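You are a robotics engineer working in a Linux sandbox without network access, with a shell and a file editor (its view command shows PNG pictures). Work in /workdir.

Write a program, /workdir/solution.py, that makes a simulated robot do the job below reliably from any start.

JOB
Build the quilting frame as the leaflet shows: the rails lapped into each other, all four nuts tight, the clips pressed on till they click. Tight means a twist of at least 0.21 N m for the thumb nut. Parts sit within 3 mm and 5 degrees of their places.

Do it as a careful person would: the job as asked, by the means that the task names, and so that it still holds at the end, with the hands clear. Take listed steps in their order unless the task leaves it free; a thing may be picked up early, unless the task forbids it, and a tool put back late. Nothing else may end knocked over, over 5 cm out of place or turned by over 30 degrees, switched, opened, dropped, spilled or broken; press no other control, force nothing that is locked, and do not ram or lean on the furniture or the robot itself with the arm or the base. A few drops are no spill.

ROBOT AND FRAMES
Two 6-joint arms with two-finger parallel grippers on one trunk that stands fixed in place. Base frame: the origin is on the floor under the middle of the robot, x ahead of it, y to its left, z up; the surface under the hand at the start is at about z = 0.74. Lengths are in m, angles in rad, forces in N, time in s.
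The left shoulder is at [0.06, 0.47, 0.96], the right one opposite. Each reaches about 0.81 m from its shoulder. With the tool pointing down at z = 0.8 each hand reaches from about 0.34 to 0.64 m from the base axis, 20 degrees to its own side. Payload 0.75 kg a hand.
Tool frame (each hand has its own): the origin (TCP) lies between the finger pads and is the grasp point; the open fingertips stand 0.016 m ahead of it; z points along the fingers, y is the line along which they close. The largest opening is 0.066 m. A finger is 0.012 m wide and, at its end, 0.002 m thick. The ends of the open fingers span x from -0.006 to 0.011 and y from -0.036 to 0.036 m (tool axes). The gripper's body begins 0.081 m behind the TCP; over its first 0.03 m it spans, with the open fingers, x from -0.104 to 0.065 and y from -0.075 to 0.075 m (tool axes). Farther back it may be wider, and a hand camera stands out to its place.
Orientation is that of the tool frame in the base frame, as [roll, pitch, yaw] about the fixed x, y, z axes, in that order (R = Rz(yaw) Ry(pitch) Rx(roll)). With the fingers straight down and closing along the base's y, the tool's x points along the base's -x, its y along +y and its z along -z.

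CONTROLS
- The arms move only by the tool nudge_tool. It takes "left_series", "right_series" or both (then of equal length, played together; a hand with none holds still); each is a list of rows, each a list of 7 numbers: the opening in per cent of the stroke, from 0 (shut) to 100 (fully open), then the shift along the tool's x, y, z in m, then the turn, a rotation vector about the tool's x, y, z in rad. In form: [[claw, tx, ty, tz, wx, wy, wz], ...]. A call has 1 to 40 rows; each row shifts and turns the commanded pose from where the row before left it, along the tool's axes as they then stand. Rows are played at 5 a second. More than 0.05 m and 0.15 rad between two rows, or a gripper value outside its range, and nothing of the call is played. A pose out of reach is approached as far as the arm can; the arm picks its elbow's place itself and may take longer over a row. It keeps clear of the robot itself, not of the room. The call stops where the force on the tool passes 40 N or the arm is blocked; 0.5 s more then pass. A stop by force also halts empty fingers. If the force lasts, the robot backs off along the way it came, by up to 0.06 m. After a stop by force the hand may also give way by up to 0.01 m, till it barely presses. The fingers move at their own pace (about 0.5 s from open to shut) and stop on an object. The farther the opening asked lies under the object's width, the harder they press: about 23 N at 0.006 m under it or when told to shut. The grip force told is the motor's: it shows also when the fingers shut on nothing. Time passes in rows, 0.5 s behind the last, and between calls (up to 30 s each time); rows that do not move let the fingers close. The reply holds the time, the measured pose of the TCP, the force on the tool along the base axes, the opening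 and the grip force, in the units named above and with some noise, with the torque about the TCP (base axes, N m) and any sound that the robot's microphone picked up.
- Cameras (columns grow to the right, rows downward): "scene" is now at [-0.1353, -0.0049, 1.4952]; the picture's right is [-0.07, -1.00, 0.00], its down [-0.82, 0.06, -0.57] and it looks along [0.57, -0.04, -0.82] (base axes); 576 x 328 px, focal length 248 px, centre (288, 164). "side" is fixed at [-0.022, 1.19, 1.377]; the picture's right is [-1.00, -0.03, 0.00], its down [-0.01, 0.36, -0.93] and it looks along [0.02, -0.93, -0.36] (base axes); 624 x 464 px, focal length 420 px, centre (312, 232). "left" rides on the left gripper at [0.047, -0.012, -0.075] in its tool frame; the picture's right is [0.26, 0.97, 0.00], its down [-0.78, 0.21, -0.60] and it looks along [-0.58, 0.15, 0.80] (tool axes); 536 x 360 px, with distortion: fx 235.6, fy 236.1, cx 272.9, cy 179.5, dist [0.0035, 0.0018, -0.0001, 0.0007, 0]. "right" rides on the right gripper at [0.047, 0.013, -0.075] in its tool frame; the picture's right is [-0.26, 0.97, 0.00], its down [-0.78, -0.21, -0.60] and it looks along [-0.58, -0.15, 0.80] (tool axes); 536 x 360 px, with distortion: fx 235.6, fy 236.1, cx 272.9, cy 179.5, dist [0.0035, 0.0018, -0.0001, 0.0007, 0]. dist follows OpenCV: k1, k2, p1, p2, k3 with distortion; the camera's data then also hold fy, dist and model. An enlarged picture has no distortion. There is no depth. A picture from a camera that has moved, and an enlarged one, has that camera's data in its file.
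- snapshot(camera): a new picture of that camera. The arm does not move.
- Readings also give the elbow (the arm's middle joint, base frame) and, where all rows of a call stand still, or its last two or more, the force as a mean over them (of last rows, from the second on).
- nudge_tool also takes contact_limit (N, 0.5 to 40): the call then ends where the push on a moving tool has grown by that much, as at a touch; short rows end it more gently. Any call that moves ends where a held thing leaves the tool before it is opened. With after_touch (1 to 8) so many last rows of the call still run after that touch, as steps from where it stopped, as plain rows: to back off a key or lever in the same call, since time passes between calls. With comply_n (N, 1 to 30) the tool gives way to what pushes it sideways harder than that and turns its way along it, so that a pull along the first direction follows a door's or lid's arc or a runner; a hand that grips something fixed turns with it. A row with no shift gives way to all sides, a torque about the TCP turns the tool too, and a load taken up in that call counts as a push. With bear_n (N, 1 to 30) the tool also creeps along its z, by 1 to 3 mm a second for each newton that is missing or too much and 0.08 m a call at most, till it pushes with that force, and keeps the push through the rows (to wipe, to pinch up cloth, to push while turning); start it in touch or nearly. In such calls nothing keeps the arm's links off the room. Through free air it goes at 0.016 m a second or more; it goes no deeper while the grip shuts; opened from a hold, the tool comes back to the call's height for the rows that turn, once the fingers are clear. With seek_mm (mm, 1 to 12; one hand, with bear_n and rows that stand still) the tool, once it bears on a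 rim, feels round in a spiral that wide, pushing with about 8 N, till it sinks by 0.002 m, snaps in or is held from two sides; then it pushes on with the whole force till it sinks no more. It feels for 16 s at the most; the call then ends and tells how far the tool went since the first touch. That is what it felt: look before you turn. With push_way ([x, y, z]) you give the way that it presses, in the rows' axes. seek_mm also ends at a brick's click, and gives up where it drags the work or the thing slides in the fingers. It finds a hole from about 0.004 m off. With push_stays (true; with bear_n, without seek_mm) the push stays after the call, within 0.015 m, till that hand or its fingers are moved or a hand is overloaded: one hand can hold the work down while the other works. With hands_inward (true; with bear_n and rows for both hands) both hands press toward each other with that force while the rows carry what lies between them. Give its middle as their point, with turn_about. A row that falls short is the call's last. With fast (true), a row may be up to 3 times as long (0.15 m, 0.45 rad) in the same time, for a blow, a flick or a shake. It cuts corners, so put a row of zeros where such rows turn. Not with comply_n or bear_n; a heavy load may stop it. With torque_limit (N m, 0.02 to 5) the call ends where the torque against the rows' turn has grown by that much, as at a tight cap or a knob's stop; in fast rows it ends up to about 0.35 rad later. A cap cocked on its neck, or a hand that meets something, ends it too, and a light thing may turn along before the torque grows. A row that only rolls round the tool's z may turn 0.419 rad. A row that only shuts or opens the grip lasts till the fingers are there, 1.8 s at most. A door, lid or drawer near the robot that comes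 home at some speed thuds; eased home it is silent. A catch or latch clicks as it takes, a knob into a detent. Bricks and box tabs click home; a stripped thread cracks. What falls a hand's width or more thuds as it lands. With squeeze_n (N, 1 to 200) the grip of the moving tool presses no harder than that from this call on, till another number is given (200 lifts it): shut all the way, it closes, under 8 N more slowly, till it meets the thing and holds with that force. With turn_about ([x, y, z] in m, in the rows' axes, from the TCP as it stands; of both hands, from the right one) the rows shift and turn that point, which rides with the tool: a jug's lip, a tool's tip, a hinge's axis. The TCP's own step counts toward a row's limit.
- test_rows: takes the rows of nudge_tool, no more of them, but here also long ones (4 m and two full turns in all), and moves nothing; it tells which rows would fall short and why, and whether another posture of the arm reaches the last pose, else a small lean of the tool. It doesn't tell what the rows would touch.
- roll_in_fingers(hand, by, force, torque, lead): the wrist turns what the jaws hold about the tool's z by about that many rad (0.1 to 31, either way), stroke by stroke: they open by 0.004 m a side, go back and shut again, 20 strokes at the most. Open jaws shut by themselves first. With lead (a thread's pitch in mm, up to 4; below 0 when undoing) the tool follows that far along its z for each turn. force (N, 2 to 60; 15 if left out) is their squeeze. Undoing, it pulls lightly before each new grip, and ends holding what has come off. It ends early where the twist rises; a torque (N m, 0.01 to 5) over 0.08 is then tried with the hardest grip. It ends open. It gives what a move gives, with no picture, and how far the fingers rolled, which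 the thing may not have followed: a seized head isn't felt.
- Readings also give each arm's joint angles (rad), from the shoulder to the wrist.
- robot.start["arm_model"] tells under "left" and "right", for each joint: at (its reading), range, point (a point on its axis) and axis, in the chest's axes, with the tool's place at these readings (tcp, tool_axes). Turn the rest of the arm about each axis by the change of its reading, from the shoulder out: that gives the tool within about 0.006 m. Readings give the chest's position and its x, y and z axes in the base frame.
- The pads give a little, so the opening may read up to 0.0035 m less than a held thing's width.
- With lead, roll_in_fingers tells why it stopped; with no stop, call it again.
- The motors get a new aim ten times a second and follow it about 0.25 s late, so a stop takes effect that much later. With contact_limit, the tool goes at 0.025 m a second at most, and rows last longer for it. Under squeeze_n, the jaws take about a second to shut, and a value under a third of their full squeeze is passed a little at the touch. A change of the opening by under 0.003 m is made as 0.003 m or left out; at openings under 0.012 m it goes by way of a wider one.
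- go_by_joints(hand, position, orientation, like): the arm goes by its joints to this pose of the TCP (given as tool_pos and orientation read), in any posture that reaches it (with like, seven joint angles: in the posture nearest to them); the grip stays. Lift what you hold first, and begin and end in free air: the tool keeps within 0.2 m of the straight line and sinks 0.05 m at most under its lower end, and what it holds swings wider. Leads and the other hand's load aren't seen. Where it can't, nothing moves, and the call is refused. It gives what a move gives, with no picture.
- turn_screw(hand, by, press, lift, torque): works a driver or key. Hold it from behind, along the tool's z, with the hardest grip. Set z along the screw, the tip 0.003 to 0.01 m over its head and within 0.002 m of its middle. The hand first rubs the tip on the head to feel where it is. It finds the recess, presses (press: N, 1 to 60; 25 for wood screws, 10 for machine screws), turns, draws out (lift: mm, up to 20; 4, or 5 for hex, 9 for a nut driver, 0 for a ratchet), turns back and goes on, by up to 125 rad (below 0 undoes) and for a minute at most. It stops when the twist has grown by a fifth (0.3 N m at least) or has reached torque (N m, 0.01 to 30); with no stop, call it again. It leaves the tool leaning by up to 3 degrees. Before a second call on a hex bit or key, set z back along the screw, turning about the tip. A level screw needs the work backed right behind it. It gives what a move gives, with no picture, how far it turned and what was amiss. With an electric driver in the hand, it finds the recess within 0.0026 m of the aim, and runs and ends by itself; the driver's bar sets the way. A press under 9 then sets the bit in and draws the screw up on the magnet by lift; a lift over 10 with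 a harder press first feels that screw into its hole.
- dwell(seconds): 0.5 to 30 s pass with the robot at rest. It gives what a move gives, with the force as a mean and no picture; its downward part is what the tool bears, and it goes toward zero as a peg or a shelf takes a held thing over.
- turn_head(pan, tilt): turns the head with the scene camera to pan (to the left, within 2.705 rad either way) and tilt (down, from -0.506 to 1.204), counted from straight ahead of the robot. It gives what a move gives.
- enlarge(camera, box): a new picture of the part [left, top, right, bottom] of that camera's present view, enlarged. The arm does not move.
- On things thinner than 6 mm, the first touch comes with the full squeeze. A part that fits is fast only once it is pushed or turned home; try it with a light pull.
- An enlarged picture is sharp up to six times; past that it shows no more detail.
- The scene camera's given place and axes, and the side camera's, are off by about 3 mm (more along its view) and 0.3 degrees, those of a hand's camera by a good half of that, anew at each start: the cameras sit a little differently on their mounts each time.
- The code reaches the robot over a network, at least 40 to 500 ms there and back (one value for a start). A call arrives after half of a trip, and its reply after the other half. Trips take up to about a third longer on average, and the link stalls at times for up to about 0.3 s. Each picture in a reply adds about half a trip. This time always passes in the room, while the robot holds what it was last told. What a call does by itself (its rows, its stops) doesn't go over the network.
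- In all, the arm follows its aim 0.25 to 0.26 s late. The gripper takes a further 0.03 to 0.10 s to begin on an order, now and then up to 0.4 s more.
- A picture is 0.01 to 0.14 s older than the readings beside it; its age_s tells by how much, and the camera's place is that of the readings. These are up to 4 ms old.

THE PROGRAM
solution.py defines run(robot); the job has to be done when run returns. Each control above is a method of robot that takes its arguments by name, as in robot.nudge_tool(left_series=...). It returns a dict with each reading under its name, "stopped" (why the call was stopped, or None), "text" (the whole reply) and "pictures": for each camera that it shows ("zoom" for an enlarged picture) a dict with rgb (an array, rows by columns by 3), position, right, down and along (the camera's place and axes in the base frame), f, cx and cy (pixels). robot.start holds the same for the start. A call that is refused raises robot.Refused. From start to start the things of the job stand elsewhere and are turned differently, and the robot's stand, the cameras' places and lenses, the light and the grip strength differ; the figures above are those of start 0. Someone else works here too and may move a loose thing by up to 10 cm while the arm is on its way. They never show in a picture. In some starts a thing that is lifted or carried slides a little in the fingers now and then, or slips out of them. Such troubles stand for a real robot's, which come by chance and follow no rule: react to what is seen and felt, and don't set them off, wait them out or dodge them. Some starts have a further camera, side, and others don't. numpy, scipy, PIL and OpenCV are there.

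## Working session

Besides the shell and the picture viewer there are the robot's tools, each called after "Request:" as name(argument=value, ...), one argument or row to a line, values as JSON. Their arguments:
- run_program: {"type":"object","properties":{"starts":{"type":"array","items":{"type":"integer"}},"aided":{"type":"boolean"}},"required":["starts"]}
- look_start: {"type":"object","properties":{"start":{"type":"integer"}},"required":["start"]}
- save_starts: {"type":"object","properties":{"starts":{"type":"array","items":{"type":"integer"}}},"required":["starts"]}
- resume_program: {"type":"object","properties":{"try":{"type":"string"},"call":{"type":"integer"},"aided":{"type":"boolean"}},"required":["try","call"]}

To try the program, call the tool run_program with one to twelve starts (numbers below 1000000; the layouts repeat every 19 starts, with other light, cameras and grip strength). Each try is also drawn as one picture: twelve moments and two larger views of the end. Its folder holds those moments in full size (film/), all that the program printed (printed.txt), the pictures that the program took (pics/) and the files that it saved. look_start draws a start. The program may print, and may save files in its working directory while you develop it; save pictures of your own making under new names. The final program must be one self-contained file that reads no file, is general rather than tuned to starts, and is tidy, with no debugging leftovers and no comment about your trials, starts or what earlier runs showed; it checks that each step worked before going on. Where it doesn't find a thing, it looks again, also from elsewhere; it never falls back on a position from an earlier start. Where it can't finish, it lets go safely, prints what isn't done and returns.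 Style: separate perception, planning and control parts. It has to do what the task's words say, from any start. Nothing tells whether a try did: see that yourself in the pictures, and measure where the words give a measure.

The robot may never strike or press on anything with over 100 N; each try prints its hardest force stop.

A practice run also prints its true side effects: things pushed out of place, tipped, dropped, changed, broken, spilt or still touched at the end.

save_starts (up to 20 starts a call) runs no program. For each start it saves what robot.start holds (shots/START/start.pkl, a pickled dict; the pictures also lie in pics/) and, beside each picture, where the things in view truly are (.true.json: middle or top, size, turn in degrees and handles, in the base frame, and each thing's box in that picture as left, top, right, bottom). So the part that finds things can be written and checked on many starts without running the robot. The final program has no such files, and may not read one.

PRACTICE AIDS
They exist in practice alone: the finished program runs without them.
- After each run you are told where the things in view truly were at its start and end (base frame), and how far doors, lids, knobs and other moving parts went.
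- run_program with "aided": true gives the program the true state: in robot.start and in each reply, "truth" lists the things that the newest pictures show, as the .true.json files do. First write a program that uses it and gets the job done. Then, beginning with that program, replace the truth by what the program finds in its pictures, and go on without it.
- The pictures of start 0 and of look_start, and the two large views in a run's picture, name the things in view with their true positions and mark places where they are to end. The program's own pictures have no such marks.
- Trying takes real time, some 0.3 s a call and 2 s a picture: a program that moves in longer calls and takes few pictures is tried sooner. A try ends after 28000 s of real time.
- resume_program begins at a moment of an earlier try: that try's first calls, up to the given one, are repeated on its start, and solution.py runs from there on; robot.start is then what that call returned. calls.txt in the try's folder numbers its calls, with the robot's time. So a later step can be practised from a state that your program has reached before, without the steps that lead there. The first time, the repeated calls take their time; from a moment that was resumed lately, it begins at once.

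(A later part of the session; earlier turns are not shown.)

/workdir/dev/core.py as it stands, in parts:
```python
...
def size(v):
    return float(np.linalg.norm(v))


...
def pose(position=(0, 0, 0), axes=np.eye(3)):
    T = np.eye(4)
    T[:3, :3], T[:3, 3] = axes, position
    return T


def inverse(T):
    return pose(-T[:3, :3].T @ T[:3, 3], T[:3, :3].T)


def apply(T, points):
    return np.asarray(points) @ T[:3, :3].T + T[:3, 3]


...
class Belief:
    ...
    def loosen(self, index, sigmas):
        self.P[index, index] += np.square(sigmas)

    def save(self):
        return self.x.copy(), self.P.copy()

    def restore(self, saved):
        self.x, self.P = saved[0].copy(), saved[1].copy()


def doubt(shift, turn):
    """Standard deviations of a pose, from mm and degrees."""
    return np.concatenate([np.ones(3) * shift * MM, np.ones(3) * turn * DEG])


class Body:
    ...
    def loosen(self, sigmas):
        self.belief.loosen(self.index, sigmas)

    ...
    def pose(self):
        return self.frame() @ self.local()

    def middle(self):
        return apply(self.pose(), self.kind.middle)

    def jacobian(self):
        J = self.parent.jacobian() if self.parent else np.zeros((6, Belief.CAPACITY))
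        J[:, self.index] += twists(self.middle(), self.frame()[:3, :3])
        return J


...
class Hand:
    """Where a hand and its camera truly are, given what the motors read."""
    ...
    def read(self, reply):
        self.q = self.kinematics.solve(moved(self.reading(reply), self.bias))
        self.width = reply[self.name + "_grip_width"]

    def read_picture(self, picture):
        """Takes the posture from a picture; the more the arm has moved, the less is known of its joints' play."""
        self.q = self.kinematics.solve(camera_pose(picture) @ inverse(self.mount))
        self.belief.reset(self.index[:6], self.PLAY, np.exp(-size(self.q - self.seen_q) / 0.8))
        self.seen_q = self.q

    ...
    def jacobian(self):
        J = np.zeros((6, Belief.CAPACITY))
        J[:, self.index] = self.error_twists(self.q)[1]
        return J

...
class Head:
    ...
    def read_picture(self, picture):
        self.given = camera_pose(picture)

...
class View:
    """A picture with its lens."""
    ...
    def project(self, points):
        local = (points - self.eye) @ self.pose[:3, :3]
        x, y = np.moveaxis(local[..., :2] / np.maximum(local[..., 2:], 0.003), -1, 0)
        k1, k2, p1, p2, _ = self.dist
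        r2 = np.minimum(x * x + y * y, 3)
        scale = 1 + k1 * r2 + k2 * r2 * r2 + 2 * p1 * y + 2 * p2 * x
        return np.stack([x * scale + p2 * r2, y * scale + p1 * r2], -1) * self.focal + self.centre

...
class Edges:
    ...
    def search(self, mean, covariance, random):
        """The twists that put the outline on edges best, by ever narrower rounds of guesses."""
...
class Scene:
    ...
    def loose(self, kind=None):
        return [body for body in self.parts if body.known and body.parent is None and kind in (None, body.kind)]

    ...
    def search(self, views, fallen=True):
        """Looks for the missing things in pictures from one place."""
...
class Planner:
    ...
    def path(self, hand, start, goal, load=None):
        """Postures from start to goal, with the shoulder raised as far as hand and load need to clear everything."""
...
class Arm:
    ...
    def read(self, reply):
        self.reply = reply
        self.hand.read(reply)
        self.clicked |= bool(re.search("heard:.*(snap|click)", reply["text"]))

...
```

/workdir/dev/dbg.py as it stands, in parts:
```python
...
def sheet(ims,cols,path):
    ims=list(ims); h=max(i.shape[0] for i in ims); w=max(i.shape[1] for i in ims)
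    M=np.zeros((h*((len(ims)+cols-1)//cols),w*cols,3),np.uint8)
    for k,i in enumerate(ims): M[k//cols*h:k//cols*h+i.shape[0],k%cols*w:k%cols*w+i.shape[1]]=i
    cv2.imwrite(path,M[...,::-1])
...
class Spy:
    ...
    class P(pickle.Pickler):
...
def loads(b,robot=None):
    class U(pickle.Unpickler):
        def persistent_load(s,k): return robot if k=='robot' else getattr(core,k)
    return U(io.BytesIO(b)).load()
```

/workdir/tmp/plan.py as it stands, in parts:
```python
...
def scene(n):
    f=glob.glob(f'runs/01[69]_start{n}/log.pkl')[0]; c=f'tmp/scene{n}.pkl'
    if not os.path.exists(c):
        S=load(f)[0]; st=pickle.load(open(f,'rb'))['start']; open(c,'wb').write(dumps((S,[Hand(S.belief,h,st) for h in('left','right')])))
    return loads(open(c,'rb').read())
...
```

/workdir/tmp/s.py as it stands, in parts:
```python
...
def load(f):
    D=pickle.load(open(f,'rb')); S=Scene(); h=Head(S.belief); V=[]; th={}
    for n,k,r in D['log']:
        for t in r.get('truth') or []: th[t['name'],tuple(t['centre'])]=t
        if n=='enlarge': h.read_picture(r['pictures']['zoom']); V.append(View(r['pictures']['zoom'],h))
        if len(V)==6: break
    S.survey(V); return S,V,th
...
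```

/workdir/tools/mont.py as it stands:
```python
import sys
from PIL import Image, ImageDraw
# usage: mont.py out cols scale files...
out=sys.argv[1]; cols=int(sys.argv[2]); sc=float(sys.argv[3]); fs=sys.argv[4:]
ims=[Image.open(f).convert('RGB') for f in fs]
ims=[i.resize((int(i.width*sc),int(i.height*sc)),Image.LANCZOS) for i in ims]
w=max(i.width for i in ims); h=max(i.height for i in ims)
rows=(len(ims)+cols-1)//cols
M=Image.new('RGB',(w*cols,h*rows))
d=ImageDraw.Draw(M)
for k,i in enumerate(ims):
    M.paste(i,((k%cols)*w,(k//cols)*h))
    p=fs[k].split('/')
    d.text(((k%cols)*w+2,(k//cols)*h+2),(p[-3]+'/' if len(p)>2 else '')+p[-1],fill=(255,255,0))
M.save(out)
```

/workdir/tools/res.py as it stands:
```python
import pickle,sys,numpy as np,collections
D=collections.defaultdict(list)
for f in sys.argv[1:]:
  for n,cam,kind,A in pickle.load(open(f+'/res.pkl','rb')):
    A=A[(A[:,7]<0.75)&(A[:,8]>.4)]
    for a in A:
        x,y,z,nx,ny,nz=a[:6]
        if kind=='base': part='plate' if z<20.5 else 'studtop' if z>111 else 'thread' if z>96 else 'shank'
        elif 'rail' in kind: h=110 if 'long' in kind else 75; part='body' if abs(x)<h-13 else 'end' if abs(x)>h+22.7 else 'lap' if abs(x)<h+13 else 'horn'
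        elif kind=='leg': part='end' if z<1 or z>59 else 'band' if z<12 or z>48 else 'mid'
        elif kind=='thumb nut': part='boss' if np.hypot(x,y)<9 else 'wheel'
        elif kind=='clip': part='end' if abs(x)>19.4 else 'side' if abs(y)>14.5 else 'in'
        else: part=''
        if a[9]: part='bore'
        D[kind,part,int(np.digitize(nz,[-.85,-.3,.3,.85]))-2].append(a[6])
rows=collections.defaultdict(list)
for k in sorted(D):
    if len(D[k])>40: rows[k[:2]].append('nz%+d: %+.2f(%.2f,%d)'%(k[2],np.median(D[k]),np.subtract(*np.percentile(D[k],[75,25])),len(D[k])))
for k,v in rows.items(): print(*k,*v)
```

View /workdir/tmp/a.png

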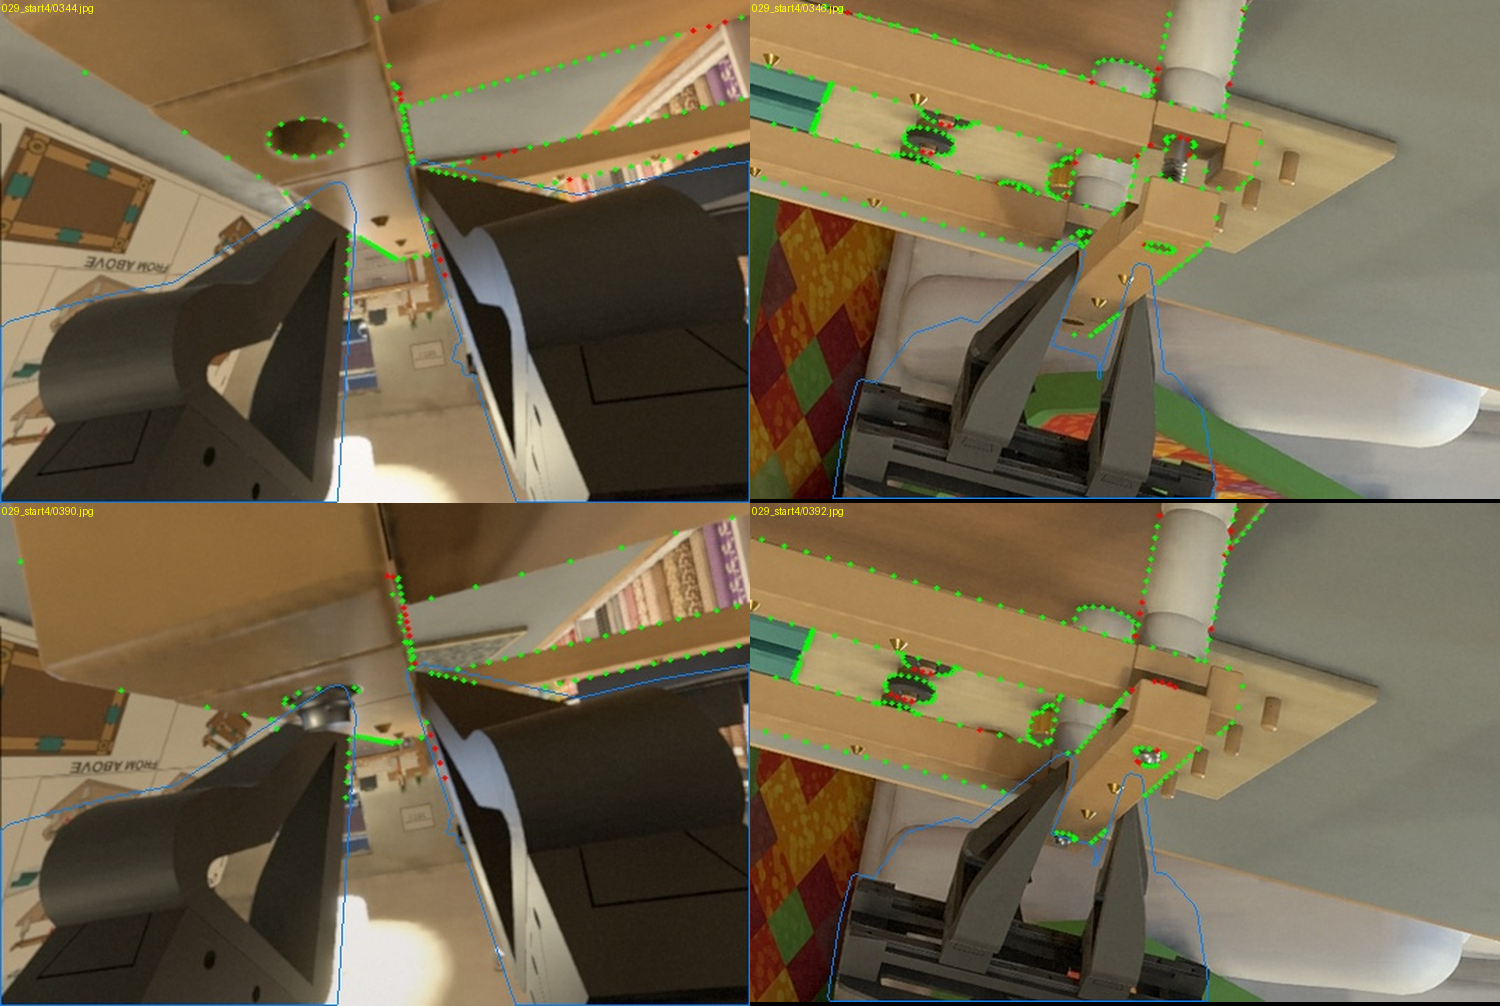

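```bash
cd /workdir; for s in 0 2 4 10; do echo start $s; awk '/== fill short/{f=1} /== fill washer/{f=0} f' runs/029_start$s/trace.txt | grep -E "offsets|inspect|approach|TROUBLE|mount" | awk '/offsets/{gsub(/[][]/," "); printf("%.0f/%.0f ",$6,$9); next} {printf("\n%s ", substr($0,1,62))}' ; echo; done | cut -c1-200
```

```text
start 0

 346  522  approach short rail3  left tilt 0 at [527.8 256.7 7 
 368  562  approach short rail3  right tilt 35 at [340.  154.9 
 383  583 mount short rail@[110.   0.]  43/44 24/24 26/22 -3/-1 
 415  613   TROUBLE the short rail isn't seen at its place 
 426  631  approach short rail4  left tilt 0 at [531.6 203.  7 
 450  675  approach short rail4  right tilt 35 at [339.7 156.2 
 464  695 mount short rail@[110.   0.]  36/45 32/30 31/30 30/29 32/31 32/31 32/31 32/30 31/31 
 571  781  TROUBLE the short rail doesn't go on 
 594  818  approach short rail4  right tilt 35 at [338.2 156.3 
 606  831 mount short rail@[110.   0.]  44/45 32/30 32/30 31/31 32/31 32/31 32/31 32/31 33/31 
 713  914  TROUBLE the short rail doesn't go on 
 736  947  approach short rail4  right tilt 35 at [340.2 157.9 
 748  960 mount short rail@[110.   0.]  44/45 31/30 33/31 30/29 29/28 30/30 27/26 28/28 32/31 
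 855 1046  TROUBLE the short rail doesn't go on 
 876 1074  approach short rail4  right tilt 20 at [477.5 -85.8 
 887 1085 mount short rail@[110.   0.]  47/45 32/31 31/29 24/24 0/1 
 937 1125  inspect: 31.9 true-belief [-4.3  3.7  1.9] z0.852 t 
 937 1125  approach short rail4  right tilt 20 at [ 534.3 -118 32/31 32/31 31/29 28/28 23/23 9/7 7/6 
1015 1190  TROUBLE the short rail isn't seen where it should b 
1027 1208  TROUBLE the short rail isn't seen where it should b 
1039 1218  TROUBLE the short rail isn't seen where it should b 
1051 1228  TROUBLE the short rail isn't seen where it should b 
1063 1239  TROUBLE the short rail isn't seen where it should b 
start 2

 330  611  approach short rail4  left tilt 41 at [452.1 310.1  
 343  634 mount short rail@[110.   0.]  40/42 20/20 13/11 13/12 10/9 6/6 
 402  705  inspect: 9.3 true-belief [-3.3  2.3  1.9] z0.819 ti 
 402  705  approach short rail4  left tilt 39 at [476.3 -40.3  1/8 2/4 
 422  728  inspect: -0.1 true-belief [-3.4  2.5  1.4] z0.82 ti 
 422  728  approach short rail3  left tilt 10 at [452.7 364.1  
 435  750 mount short rail@[-110.    0.]  45/48 27/26 20/21 12/11 13/12 5/4 
 494  820  inspect: 6.9 true-belief [-4.3  3.3  3.1] z0.819 ti 
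 494  820  approach short rail3  left tilt 10 at [259.3 -72.3  5/0 
 517  846  inspect: 0.0 true-belief [-3.5  2.8  1.1] z0.82 til 
start 4

 307  595  approach short rail3  left tilt 20 at [588.6 367.1  
 328  643  approach short rail3  right tilt 46 at [395.1 -47.1 
 339  661 mount short rail@[110.   0.]  46/46 24/24 12/14 7/7 7/8 8/10 8/9 8/10 9/10 9/9 
 409  742  TROUBLE the short rail doesn't go on 
 429  776  approach short rail3  right tilt 46 at [505.5 -42.2 
 443  794 mount short rail@[110.   0.]  49/48 22/23 12/15 6/7 9/10 6/8 8/9 7/8 8/8 7/8 
 510  870  TROUBLE the short rail doesn't go on 
 530  904  approach short rail3  right tilt 46 at [508.4 -93.  
 544  922 mount short rail@[110.   0.]  48/47 22/23 13/14 8/10 8/8 7/8 7/8 8/9 8/9 8/9 
 625 1016  TROUBLE the short rail doesn't go on 
 644 1049  approach short rail3  right tilt 46 at [503.  -42.6 
 657 1065 mount short rail@[110.   0.]  47/47 23/23 12/14 7/8 8/9 5/6 
 706 1121  inspect: 0.7 true-belief [-1.2 -2.4  0.9] z0.82 til 
 708 1131  approach short rail4  left tilt 20 at [577.2 314.6  
 722 1154 mount short rail@[-110.    0.]  46/46 20/20 7/7 8/7 8/7 8/8 7/6 9/8 5/4 
 800 1250  inspect: 0.2 true-belief [-1.6 -1.5  0.9] z0.82 til 
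start 10

 281  458  approach short rail3  left tilt 20 at [589.6 385.3  
 307  504  approach short rail3  right tilt 20 at [423.3   1.1 
 319  522 mount short rail@[-110.    0.]  50/50 23/23 8/7 9/8 5/5 
 358  560  inspect: -0.1 true-belief [-3.3 -2.5  1.2] z0.82 ti 
 361  572  approach short rail4  left tilt 10 at [592.2 331.6  
 372  589 mount short rail@[110.   0.]  47/48 22/22 12/13 8/8 8/9 8/8 6/7 6/7 8/9 8/9 
 439  648  TROUBLE the short rail doesn't go on 
 460  683  approach short rail4  left tilt 10 at [602.1 329.9  
 471  695 mount short rail@[110.   0.]  46/47 22/22 8/8 7/8 12/13 9/9 11/11 10/10 7/7 8/9 
 558  772  TROUBLE the short rail doesn't go on 
 578  806  approach short rail4  left tilt 10 at [558.1 327.4  
 593  822 mount short rail@[110.   0.]  44/44 22/21 11/12 2/2 
 619  849  inspect: -0.3 true-belief [-2.8 -3.   1.2] z0.82 ti 
```

```bash
cd /workdir; rm -f tmp/a.png; d=runs/029_start0/ov; ls $d | awk -F. '$1>=385 && $1<=425' | tr '\n' ' '; awk '$1>=383 && $1<=416' runs/029_start0/trace.txt | cut -c1-150; python3 tools/mont.py tmp/a.png 3 1 $(ls $d/* | awk -F'[/.]' '$4>=394 && $4<=416')
```

```text
0385.jpg 0386.jpg 0388.jpg 0390.jpg 0397.jpg 0399.jpg 0415.jpg 0425.jpg  383  583  look sh9 sh7 | short rail3 [-0.2 -0.4  0.2  0.1 -0.6 -1.1] s0.17
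 383  583 pick: in hand [-0.9 -0.4  0.9  0.1 -0.8 -1.1]
 383  583 mount short rail@[110.   0.] 
 385  589  look ba9 lo8 sh9 le9 | short rail3 [-0.1 -0.   0.4 -0.1 -0.1  0. ] s0.01 | base0 [ 0. -0. -0. -0. -0. -0.] s-0.19
 386  589  look sh9
 386  589  offsets [-5.7  2.9 42.7 -3.7  2.6 43.6] F [-1.1, -1.4, 0.7]
 388  591  look ba9 lo9 sh9 | short rail3 [-0.1 -0.   0.1 -0.  -0.1 -0. ] s-0.00
 390  591  fit scene ba8 lo8 lo8 sh0 le9 le5 [ 0. -0.  0.  0.  0.  0.]
 390  591  fit left ba9 lo8 lo9 sh1 le9 le8 cl9 th9 wa8 wa8 wa6 [ 0.  0.  0. -0.  0. -0.]
 393  594  settle: 0.51
 394  596  offsets [ 0.8 -0.8 24.2  0.4 -0.7 23.6] F [-0.4, -0.9, 4.3]
 395  598  offsets [ 6.6  2.1 26.4  4.6  2.5 21.7] F [-5.4, -5.0, 18.6]
 397  599  look ba8 lo9 sh9 le2 | short rail3 [-0.2  0.   0.7  0.1  0.5 -0. ] s0.34
 399  599  fit scene ba8 lo8 lo9 sh0 le8 le8 [-0.  0. -0. -0. -0. -0.]
 399  599  fit left ba9 lo8 lo9 sh2 le9 le8 cl9 th9 wa8 wa7 wa6 [ 0.  0.  0. -0.  0. -0.]
 407  607  settle: 6.90
 408  608  offsets [-2.3 -1.6 -2.7 -0.5 -1.8 -1.2] F [6.9, 2.1, 15.3]
 410  610  press: None F [2.5, 0.2, 18.2]
 415  613   fit right ba7 lo9 lo8 sh6 sh4 le9 
 415  613   fit scene ba7 lo9 lo9 sh0 le9 le9 
 415  613   fit left ba7 lo8 lo9 sh1 le9 le8 cl9 th9 wa8 wa8 wa6 
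 415  613   fit right ba5 lo9 sh1 le9 
 415  613   fit scene ba7 lo8 lo9 sh1 le8 le9 
 415  613   fit left ba7 lo8 lo8 sh2 le9 le8 cl9 th9 wa8 wa8 wa6 
 415  613   fit right ba8 lo9 lo9 sh6 sh5 le9 
 415  613   fit scene ba7 lo9 lo9 sh0 le9 le9 
 415  613   fit left ba7 lo9 lo8 sh1 le9 le8 cl9 th9 wa8 wa8 wa6 
 415  613   TROUBLE the short rail isn't seen at its place
 415  613 recover 
```

View /workdir/tmp/a.png

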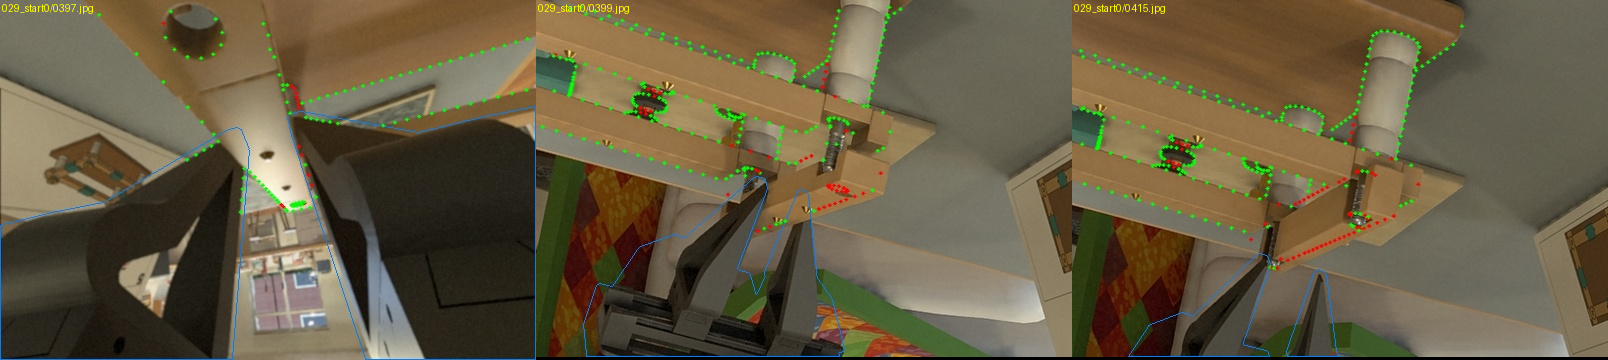

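```bash
cd /workdir; rm -f tmp/a.png; d=runs/029_start0/ov; ls $d | awk -F. '$1>=360 && $1<=390' | tr '\n' ' '; awk '$1>=355 && $1<=383' runs/029_start0/trace.txt | cut -c1-130; python3 tools/mont.py tmp/a.png 2 1.4 $d/0383.jpg $d/0386.jpg $d/0388.jpg $d/0390.jpg
```

```text
0365.jpg 0371.jpg 0373.jpg 0375.jpg 0383.jpg 0385.jpg 0386.jpg 0388.jpg 0390.jpg  357  537  look sh9 sh9 | short rail3 [ 0.3 -0.1 -0.1  0.7 -0.3 -0. ] s-0.10
 357  537 pick: in hand [ 0.7 -0.1  0.7  0.7 -0.2 -0. ]
 357  537 set_down  
 359  545  look ba9 sh9 le8 | short rail3 [ 1.1  0.   1.1 -0.2  0.3  0. ] s-0.31
 361  547  settle: 1.20
 365  551  look ba9 lo8 sh9 le8 | short rail3 [ 0.   0.3  0.3  0.1 -0.1  0.1] s-0.20
 368  562  approach short rail3  right tilt 35 at [340.  154.9 749.6] up [ 0.1 -0.  57. ]
 371  572   look sh9 sh8 | short rail3 [ 0.2 -1.2 -1.5  0.1  0.3 -0.1] s-0.08
 373  573   look sh9 | short rail3 [ 0.  0.  0. -0.  0. -0.] s-0.11
 375  575   look sh9 | short rail3 [ 0.   0.  -0.  -0.  -0.2  0. ] s-0.10
 376  576   settle: 0.93
 380  580   settle: 1.55
 383  583  look sh9 sh7 | short rail3 [-0.2 -0.4  0.2  0.1 -0.6 -1.1] s0.17
 383  583 pick: in hand [-0.9 -0.4  0.9  0.1 -0.8 -1.1]
 383  583 mount short rail@[110.   0.] 
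```

View /workdir/tmp/a.png

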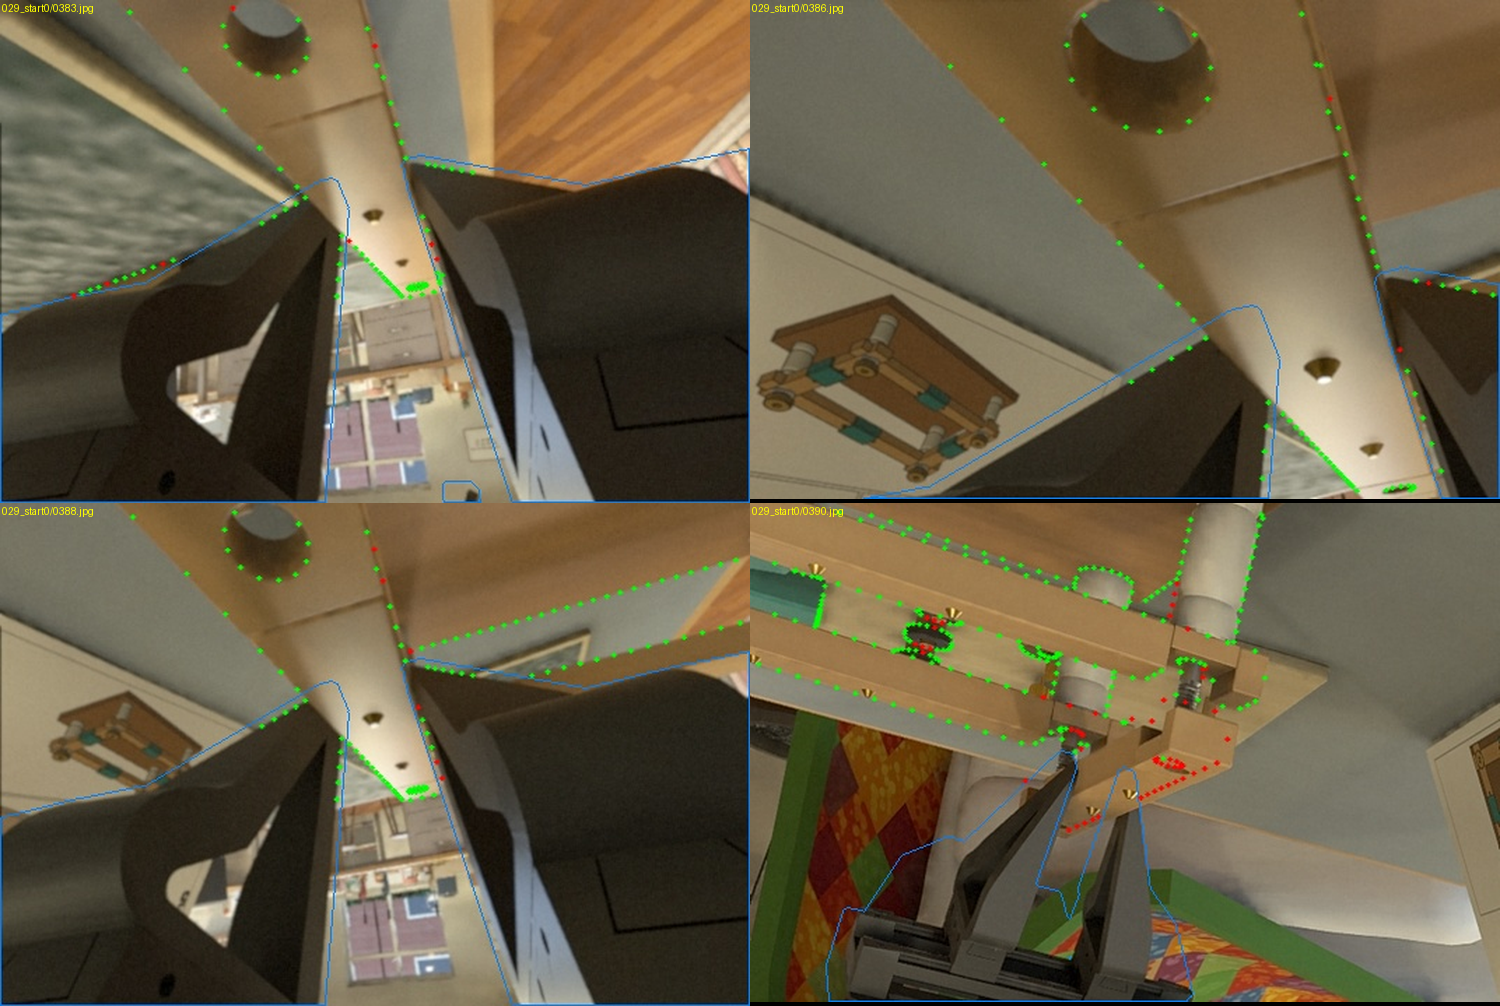

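```bash
cd /workdir; ls runs/029_start0/cp | sort -n | tr '\n' ' '; cat > tools/off.py <<'EOF'
"""offline helpers: pictures by call number, checkpoints"""
import sys,json,glob; sys.path.insert(0,'/workdir/dev')
from dbg import *
from core import *
np.set_printoptions(precision=2,suppress=True,linewidth=200)
def pics(run):
    d=f'/workdir/runs/{run}'; calls=[l.split() for l in open(d+'/calls.txt')]
    fs=sorted(glob.glob(d+'/pics/*.json'),key=lambda f:int(f.split('/')[-1].split('_')[0]))
    fs=[f for f in fs if not f.split('/')[-1].startswith('000_')]
    cs=[int(c[0]) for c in calls if c[3] in('snapshot','enlarge')]
    assert len(fs)==len(cs),(len(fs),len(cs))
    return dict(zip(cs,fs))
def pic(f):
    p=json.load(open(f)); p['rgb']=cv2.imread(f[:-4]+'png')[...,::-1].copy(); return p
def cp(run,n): return loads(open(f'/workdir/runs/{run}/cp/{n}.pkl','rb').read())
def view(B,p,name):
    o=B.cameras.head if name=='scene' else B.cameras.hands[name]; o.read_picture(p); return View(p,o,list(B.cameras.hands.values()))
EOF
cat > tmp/t.py <<'EOF'
import sys; sys.path.insert(0,'/workdir/tools')
from off import *
run='029_start0'; P=pics(run); print(P[388],P[390]); p=pic(P[388]); print({k:v for k,v in p.items() if k!='rgb'})
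for n in sorted(int(f[:-4]) for f in os.listdir(f'runs/{run}/cp')):
    B=cp(run,n); h=B.cameras.hands['right']; v=view(B,p,'right'); T=h.pose(); J=h.jacobian()-B.base.jacobian()
    A=np.hstack([np.eye(3),-np.cross(np.eye(3),T[:3,3])])@J
    C=A@B.scene.belief.P@A.T
    print(n,T[:3,3]*1e3,apply(inverse(B.base.pose()),T[:3,3])*1e3,np.sqrt(np.diag(C))*1e3,B.scene.belief.x[h.index[6:18]]*1e3)
EOF
python3 tmp/t.py
```

```text
76.pkl 115.pkl 150.pkl 188.pkl 217.pkl 300.pkl 346.pkl 425.pkl 594.pkl 736.pkl 876.pkl 1066.pkl /workdir/runs/029_start0/pics/428_right.json /workdir/runs/029_start0/pics/430_zoom.json
{'position': [0.5076, -0.219, 0.9078], 'right': [-0.9212, 0.3435, 0.1828], 'down': [0.2794, 0.2573, 0.925], 'along': [0.2706, 0.9033, -0.333], 'f': 235.6, 'cx': 272.9, 'cy': 179.5, 'fy': 236.1, 'dist': [0.0035, 0.0018, -0.0001, 0.0007, 0], 'model': 'radial', 'age_s': 0.016}
76 [ 530.2  -142.28  869.94] [112.99 -23.8  129.83] [0.88 0.9  1.04] [  0.63   1.42  -4.21 -22.47 -10.01 -11.65   1.62  -0.19   0.37  -0.23  -0.48   0.67]
115 [ 529.69 -141.46  869.82] [112.25 -23.08 129.74] [0.74 0.75 0.91] [  2.88   0.07  -4.35 -22.63  -9.59  -9.02   0.2    1.47   1.26  -0.41  -0.67   0.79]
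150 [ 529.49 -141.52  869.83] [111.92 -22.74 129.81] [0.72 0.74 0.88] [  3.99   2.24  -4.43 -23.64 -11.78  -8.14  -0.9   -0.19   0.79  -0.36  -0.01   0.49]
188 [ 529.49 -141.49  869.78] [111.99 -23.12 129.77] [0.71 0.72 0.86] [  5.11   1.77  -3.64 -23.9  -12.32  -7.79  -1.02   0.56   1.17  -0.27   0.47   0.76]
217 [ 529.56 -141.54  869.78] [112.04 -23.31 129.79] [0.71 0.74 0.88] [  5.28   2.71  -3.4  -24.01 -13.66  -7.65  -1.24  -0.45   2.14   0.08   1.29   0.83]
300 [ 529.53 -141.43  869.83] [112.02 -23.16 129.83] [0.71 0.72 0.86] [  5.08   2.56  -3.19 -24.2  -13.69  -7.53  -1.08  -0.56   2.23   0.02   1.83   0.82]
346 [ 529.64 -141.61  869.52] [112.15 -23.42 129.52] [0.7  0.7  0.85] [  5.36   3.01  -3.82 -24.22 -13.89  -6.93  -1.05  -1.18   2.36  -0.74   1.17   0.63]
425 [ 529.11 -141.2   868.7 ] [111.85 -23.18 128.7 ] [0.34 0.37 0.45] [  4.52   2.16  -4.38 -24.   -12.57  -6.72  -1.    -1.28   2.46   0.52   0.59   0.73]
594 [ 529.47 -141.21  869.79] [111.84 -24.05 129.8 ] [0.68 0.67 0.83] [  3.36   0.68  -4.39 -23.68 -11.4   -5.82  -0.65  -1.21   2.49   0.25  -0.71   0.79]
736 [ 529.58 -141.24  869.87] [111.84 -23.56 129.91] [0.67 0.66 0.83] [  2.89  -0.4   -4.01 -23.33 -10.92  -4.67  -0.85  -1.44   2.36  -0.06  -1.52   0.67]
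876 [ 529.82 -141.43  869.53] [112.7  -24.18 129.63] [0.6  0.6  0.74] [  2.55  -1.    -4.26 -23.11 -10.18  -4.56  -0.36  -0.87   2.55   0.21  -1.82   0.71]
1066 [ 529.79 -141.43  869.79] [117.82 -21.11 129.92] [0.67 0.66 0.82] [  2.3   -1.49  -3.76 -23.69 -10.69  -4.34  -0.08  -1.41   2.02  -0.14  -1.97   0.75]
```

```bash
cd /workdir; awk '$1>=384 && $1<=411' runs/029_start0/moves.txt | cut -c1-130; sed -n '384,392p' runs/029_start0/calls.txt | tr '\n' ';'; rm -f tmp/a.png; python3 - <<'EOF'
import sys; sys.path.insert(0,'/workdir/tools')
from off import *
a=cv2.imread('runs/029_start0/ov/0390.jpg')[100:270,160:400]; b=cv2.imread(pics('029_start0')[390][:-4]+'png')[100:270,160:400]
cv2.imwrite('tmp/a.png',cv2.resize(np.hstack([a,b]),None,fx=3.2,fy=3.2,interpolation=cv2.INTER_CUBIC))
EOF
```

```text
384 589 r rows24  p[0.5258, -0.1378, 0.8863] F[-1.1, -1.4, 0.7] T[-0.02, -0.03, 0.04] w0.023 g23.0 
387 591 r rows3  p[0.5293, -0.14, 0.8717] F[0.7, -0.6, 0.8] T[-0.05, 0.05, 0.06] w0.023 g23.1 
391 592 r rows2  p[0.5298, -0.1402, 0.871] F[4.5, 2.4, -1.9] T[-0.03, 0.03, 0.08] w0.023 g22.4 
392 593 r rows1  p[0.5298, -0.1405, 0.87] F[5.4, 2.4, -1.3] T[-0.04, 0.08, 0.05] w0.023 g23.0 
393 594 r rows1  p[0.5299, -0.1414, 0.8711] F[5.3, 2.2, -2.4] T[-0.05, 0.01, 0.04] w0.023 g23.2 
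394 596 r rows5  p[0.5304, -0.1413, 0.8665] F[-0.4, -0.9, 4.3] T[-0.14, 0.1, 0.1] w0.023 g23.0 
395 598 r rows10  p[0.5351, -0.1386, 0.8661] F[-5.4, -5.0, 18.6] T[-0.11, 0.22, 0.14] w0.023 g22.2 
396 599 r rows3  p[0.534, -0.1392, 0.8662] F[1.5, 0.8, 2.2] T[0.25, -0.09, -0.14] w0.023 g23.3 
400 601 r rows2  p[0.5341, -0.1397, 0.866] F[-2.4, -1.2, 17.0] T[-0.01, 0.09, 0.12] w0.023 g23.4 
401 602 r rows1  p[0.5341, -0.1396, 0.8658] F[-1.7, -0.1, 18.0] T[0.15, 0.0, -0.09] w0.023 g23.2 
402 603 r rows1  p[0.5341, -0.1398, 0.8648] F[2.1, 1.1, 20.4] T[0.16, 0.0, -0.17] w0.023 g23.2 
403 604 r rows1  p[0.534, -0.1399, 0.8647] F[2.0, -0.1, 22.2] T[0.14, 0.08, -0.02] w0.023 g23.0 
404 604 r rows1  p[0.5338, -0.1401, 0.8632] F[3.3, 1.6, 22.8] T[0.2, 0.12, 0.0] w0.0234 g23.4 
405 605 r rows1  p[0.5336, -0.1405, 0.8614] F[2.7, 1.9, 21.9] T[0.16, 0.03, -0.13] w0.0234 g22.5 
406 606 r rows1  p[0.5335, -0.1406, 0.8612] F[4.5, 2.4, 20.2] T[0.16, -0.05, -0.16] w0.0234 g22.9 
407 607 r rows1  p[0.5334, -0.1407, 0.8612] F[4.3, 2.0, 21.7] T[0.16, -0.06, -0.16] w0.0234 g22.9 
408 608 r rows4  p[0.5287, -0.1427, 0.8411] F[6.9, 2.1, 15.3] T[-0.06, 0.1, 0.01] w0.0192 g22.9 
409 609 r rows2  p[0.5287, -0.1426, 0.8406] F[2.5, 0.2, 18.2] T[0.05, 0.07, -0.04] w0.0192 g23.2 
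411 612 r rows2  p[0.5286, -0.1429, 0.84] F[-3.0, -1.1, 0.1] T[0.04, -0.1, -0.03] w0.0326 g0.1 
384 589.0 s nudge_tool;385 589.1 s snapshot;386 589.3 s enlarge;387 590.6 s nudge_tool;388 590.7 s snapshot;389 590.9 s enlarge;390 591.2 s enlarge;391 592.4 s nudge_tool;392 593.2 s nudge_tool;
```

View /workdir/tmp/a.png

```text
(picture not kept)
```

```bash
cd /workdir; cat > tmp/t.py <<'EOF'
import sys; sys.path.insert(0,'/workdir/tools')
from off import *
run='029_start0'; P=pics(run)
B=cp(run,346); S=B.scene; h=B.cameras.hands['right']; h.width=.023
rail=[b for b in S.parts if b.kind is SHORT_RAIL][0]
def sh(r): return ' '.join('%s%d'%(b.kind.name[:2],min(9,x*10)) for b,x in r.items())
v=view(B,pic(P[385]),'right'); b0=S.belief.save(); tr=[]
for k in range(5):
    S.belief.restore(b0); rail.put(h.pose()@inverse(GRIPS[SHORT_RAIL].poses[11*k+6]),doubt(1.5,2),h); tr.append((S.fit(v).get(rail,0),k,rail.anchor,S.belief.save()))
_,k,rail.anchor,a=max(tr,key=first); S.belief.restore(a); print([t[0] for t in tr])
def rep(n,r): print(n,sh(r),(apply(inverse(S.base.pose())@rail.pose(),rail.kind.marks)*1e3).ravel(),'play',S.belief.x[h.index[:6]]*1e3,'q',h.q)
for n in (386,388): v=view(B,pic(P[n]),'right'); rep(n,S.fit(v))
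keep=S.belief.save()
S.belief.loosen(h.index[:6],4*Hand.PLAY)
for n,o in ((390,'left'),(389,'scene')): v=view(B,pic(P[n]),o); rep(n,S.fit(v))
v=view(B,pic(P[388]),'right'); rep(388,S.fit(v))
for n,o in ((397,'right'),(398,'scene'),(399,'left')):
    v=view(B,pic(P[n]),o); 
    if n==398: S.belief.loosen(h.index[:6],4*Hand.PLAY)
    rep(n,S.fit(v))
print([pic(P[n])['age_s'] for n in (385,386,388,389,390)])
EOF
python3 tmp/t.py
```

```text
[0.7804878048780488, 0.9629629629629629, 0.6585365853658537, 0.813953488372093, 0.8297872340425532]
386 sh9 [105.97 -72.7  131.51 104.13  77.29 130.58] play [ 3.61  0.99  2.    1.22  5.99 -0.77] q [ 0.44  0.65  1.3   0.65  0.96 -1.29]
388 ba9 lo9 sh9 [109.71 -74.18 117.18 108.13  75.81 116.32] play [ 3.47  0.86  1.81  1.18  5.54 -0.85] q [ 0.44  0.68  1.31  0.66  0.94 -1.32]
390 ba9 lo8 lo9 sh9 le9 le8 cl9 th9 wa8 wa8 wa6 [112.69 -75.61 118.65 112.01  74.38 117.87] play [-0.41 -0.52 -0.82 -1.83  1.2   0.32] q [ 0.44  0.68  1.31  0.66  0.94 -1.32]
389 ba8 lo8 lo8 sh9 le9 le5 [113.13 -77.76 118.46 112.78  72.23 117.46] play [-4.15 -1.46  1.33 -2.43  3.32 -0.16] q [ 0.44  0.68  1.31  0.66  0.94 -1.32]
388 ba8 lo9 sh9 le3 [113.19 -77.68 118.37 112.68  72.31 117.6 ] play [-5.11  0.24 -0.61  0.81  6.16 -2.19] q [ 0.44  0.68  1.31  0.66  0.94 -1.32]
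397 ba9 lo9 sh8 le7 [116.6  -76.19 111.46 119.53  73.74 115.01] play [-4.84  0.27 -0.89  2.06  5.89 -3.23] q [ 0.43  0.68  1.33  0.71  0.89 -1.35]
398 ba8 lo7 lo9 sh9 le8 le7 [115.9  -76.55 112.75 118.4   73.4  116.05] play [-4.56 -3.13  0.41 -0.48  9.79 -2.42] q [ 0.43  0.68  1.33  0.71  0.89 -1.35]
399 ba9 lo8 lo9 sh9 le9 le8 cl9 th9 wa8 wa7 wa6 [117.14 -76.5  111.72 120.61  73.44 113.97] play [ -1.92  -1.21  -0.9  -11.39  -0.67   6.98] q [ 0.43  0.68  1.33  0.71  0.89 -1.35]
[0.018, 0.033, 0.016, 0.016, 0.046]
```

```bash
cd /workdir; cat > tools/gates.py <<'EOF'
import sys,re,glob
kinds=sys.argv[2].split(',')
for d in sorted(glob.glob('/workdir/runs/'+sys.argv[1]+'*')):
    out=[];on=False
    for l in open(d+'/trace.txt'):
        m=re.search(r'mount (.*)@',l)
        if m: on=m[1] in kinds; out+=[' | '+l.split()[0]+':']*on
        m=re.search(r'offsets \[(.*?)\] F \[(.*)\]',l)
        if m and on:
            o=list(map(float,m[1].split())); f=float(m[2].split(',')[2]); out.append(' %s%s'%('/'.join('%.0f'%z for z in o[2::3]),'(%.0fN)'%f if f>3.5 else ''))
        m=re.search(r'inspect: (\S+)',l)
        if m and on: out.append(' ='+m[1])
    print(d.split('_')[-1],''.join(out))
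EOF
python3 tools/gates.py 029 leg; python3 tools/gates.py 029 "long rail";  python3 tools/gates.py 029 washer; python3 tools/gates.py 029 "thumb nut"; python3 tools/res.py runs/029_start0 runs/029_start2 runs/029_start10 | grep -E "^(base|short|long)"
```

```text
start0  | 88: 113 90 76(6N) 72 =0.6 | 126: 115 89 77(8N) 71 =0.3 | 161: 115 90 77(12N) 72 =0.5 | 200: 117 90 72 =0.0
start1  | 90: 112 89 70 =0.5 | 122: 113 88 71 =0.3 | 153: 115 90 74 =0.5 | 186: 114 94(13N) 89 71
start10  | 87: 116 90 72 =0.2 | 114: 117 90 72 =0.4 | 149: 116 91 72 =0.2 | 178: 115 89 72 =0.5
start16  | 85: 117 88 74 =0.1 | 118: | 142: 118 90 71 =0.2 | 173: 119 89 72 =0.3
start2  | 87: 114 92 72 =0.5 | 122: 114 90 72 =0.2 | 157: 106 89 76(10N) 76(12N) 68(6N) =0.3 | 203: 115 88 76(13N) 70 =0.4
start4  | 86: 115 91 74 =0.4 | 121: 114 91 72 =0.5 | 150: 114 89 71 =0.2 | 184: 115 90 73 =0.2
start0  | 256: 54/55 32/33 32/32 16/16(8N) 13/13 =-0.1 | 317: 55/55 31/32 13/15 12/12 =0.0
start1 
start10  | 218: 52/56 30/31 14/16 12/13 =1.4 | 264: 54/59 28/28 11/11 =1.2
start16 
start2  | 274: 56/55 30/30 11/11 =0.4 | 310: 49/54 30/29 12/12 =0.5
start4  | 238: 52/54 31/30 12/11 =0.2 | 271: 56/53 29/30 13/13 =16.6 10/16 10/12 =-0.1
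start0 
start1 
start10  | 634: 37 18 16 =-4.0 | 673: 38 15 =-0.3 | 707: 37 15 =-0.2 | 735: 40 14 =-0.2
start16 
start2  | 531: 37 13 =-0.0 | 563: 38 14 =-0.1 | 593: 38 14 =-0.3 | 623: 40 14 =-0.6
start4  | 815: 41 18(4N) 15 =0.2 | 858: 38 14 =0.2 | 886: 40 14 =-0.3 | 916: 40 18(11N) 14 =-0.5
start0 
start1 
start10  | 768: 33 13 13(4N) 7 =7.1 | 956: 33 9 =7.3 | 1097: 33 10 =7.2 | 1242: 33 13(8N) 8 =7.5
start16 
start2  | 656: 31 14(6N) 10 =7.3 | 871: 36 7 =7.2 | 1215: 34 8 =7.0 | 1343: 32 8 =7.1
start4  | 961: 33 9 =7.6 | 1275: 34 11 =7.4 | 1489: 31 8 =7.1
base plate nz-2: -0.46(0.36,284) nz-1: -0.20(0.53,1398) nz+0: -0.12(0.37,4002) nz+1: -0.16(0.39,2914) nz+2: -0.20(0.23,1873)
base shank nz-1: -0.15(0.29,199) nz+0: -0.12(0.35,2589)
base studtop nz+0: -0.24(0.52,404) nz+1: -0.30(0.58,1315) nz+2: -0.01(0.50,1228)
base thread nz+0: -0.06(0.49,1809)
long rail body nz-2: -0.06(0.31,3619) nz-1: -0.07(0.23,4446) nz+0: -0.03(0.25,7868) nz+1: -0.04(0.18,5514) nz+2: -0.03(0.18,3465)
long rail bore nz-2: +0.04(0.44,364) nz-1: +0.20(0.85,426) nz+0: -0.39(2.05,450) nz+1: -0.41(1.75,312) nz+2: +0.57(1.87,111)
long rail end nz-2: +0.09(0.36,99) nz-1: -0.15(0.44,78) nz+0: -0.10(0.45,1065) nz+1: +0.15(0.46,572) nz+2: -0.03(0.33,121)
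long rail horn nz-2: -0.19(0.44,111) nz-1: -0.09(0.23,206) nz+0: -0.01(0.53,430) nz+1: -0.03(0.33,156) nz+2: -0.07(0.22,137)
long rail lap nz-2: +0.76(0.53,273) nz-1: +0.16(0.38,139) nz+0: +0.05(0.53,819) nz+1: +0.43(0.60,256) nz+2: +0.38(1.76,104)
short rail body nz-2: -0.08(0.22,1464) nz-1: +0.02(0.41,2403) nz+0: -0.05(0.33,5229) nz+1: -0.10(0.22,4396) nz+2: -0.05(0.20,1957)
short rail bore nz-2: +0.01(0.22,830) nz-1: -0.14(0.42,1131) nz+0: -0.26(0.49,752) nz+1: -0.25(0.40,1131) nz+2: -0.20(0.21,440)
short rail end nz-2: -0.05(0.37,168) nz-1: -0.09(0.21,154) nz+0: -0.09(0.42,1067) nz+1: -0.04(0.29,483) nz+2: -0.05(0.29,209)
short rail horn nz-2: -0.24(0.53,91) nz-1: +0.04(0.31,224) nz+0: +0.01(0.43,355) nz+1: -0.13(0.32,248) nz+2: +0.01(0.22,130)
short rail lap nz-1: +0.06(0.48,120) nz+0: -0.02(0.46,753) nz+1: +0.08(0.24,533) nz+2: +0.18(0.18,98)
```

```bash
cd /workdir; cat >> tools/off.py <<'EOF'
def ortho(v,T,xs,ys,z,res=0.1):
    g=np.stack(np.meshgrid(np.arange(*xs,res),np.arange(*ys,res),[z]),-1)[:,:,0]*MM
    im=cv2.remap(v.rgb,v.project(apply(T,g)).astype(np.float32),None,cv2.INTER_CUBIC)
    for x in range(int(xs[0]),int(xs[1])): c=int((x-xs[0])/res); im[:14 if x%5==0 else 6,c]=255; x%5==0 and cv2.putText(im,str(x),(c-8,26),0,.35,(255,255,255))
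    for y in range(int(ys[0]),int(ys[1])): im[int((y-ys[0])/res),:14 if y%5==0 else 6]=255
    return im
EOF
sed -i '/^keep=/,$d' tmp/t.py; cat >> tmp/t.py <<'EOF'
v=view(B,pic(P[386]),'right'); S.fit(v,[rail]); s=np.sign(apply(inverse(rail.pose()),v.eye)[0]); T=rail.pose()@pose(X*s*.075)
a=ortho(v,T,(-26,26),(-16,16),16,.08)
B=cp(run,217); S=B.scene; h=B.cameras.hands['left']; print([(n,P[n].split('_')[-1]) for n in P if 217<n<232])
ims=[a]
rail=None
for n in [n for n in P if 217<n<232][:3]:
    v=view(B,pic(P[n]),'left'); r=S.fit(v); print(sh(r))
rail=min(S.loose(LONG_RAIL),key=lambda b:size(b.middle()-h.pose()[:3,3])); s=np.sign(apply(inverse(rail.pose()),v.eye)[0]); T=rail.pose()@pose(X*s*.11)
ims.append(ortho(v,T,(-26,26),(-16,16),16,.08))
sheet(ims,2,'tmp/a.png')
EOF
rm -f tmp/a.png; python3 tmp/t.py | tail -4
```

```text
[(223, 'left.json'), (225, 'left.json'), (227, 'left.json')]
ba9 lo8 lo9 sh9 sh9 le9
lo9 lo8 sh8 sh9
lo9 lo6 sh9 sh9
```

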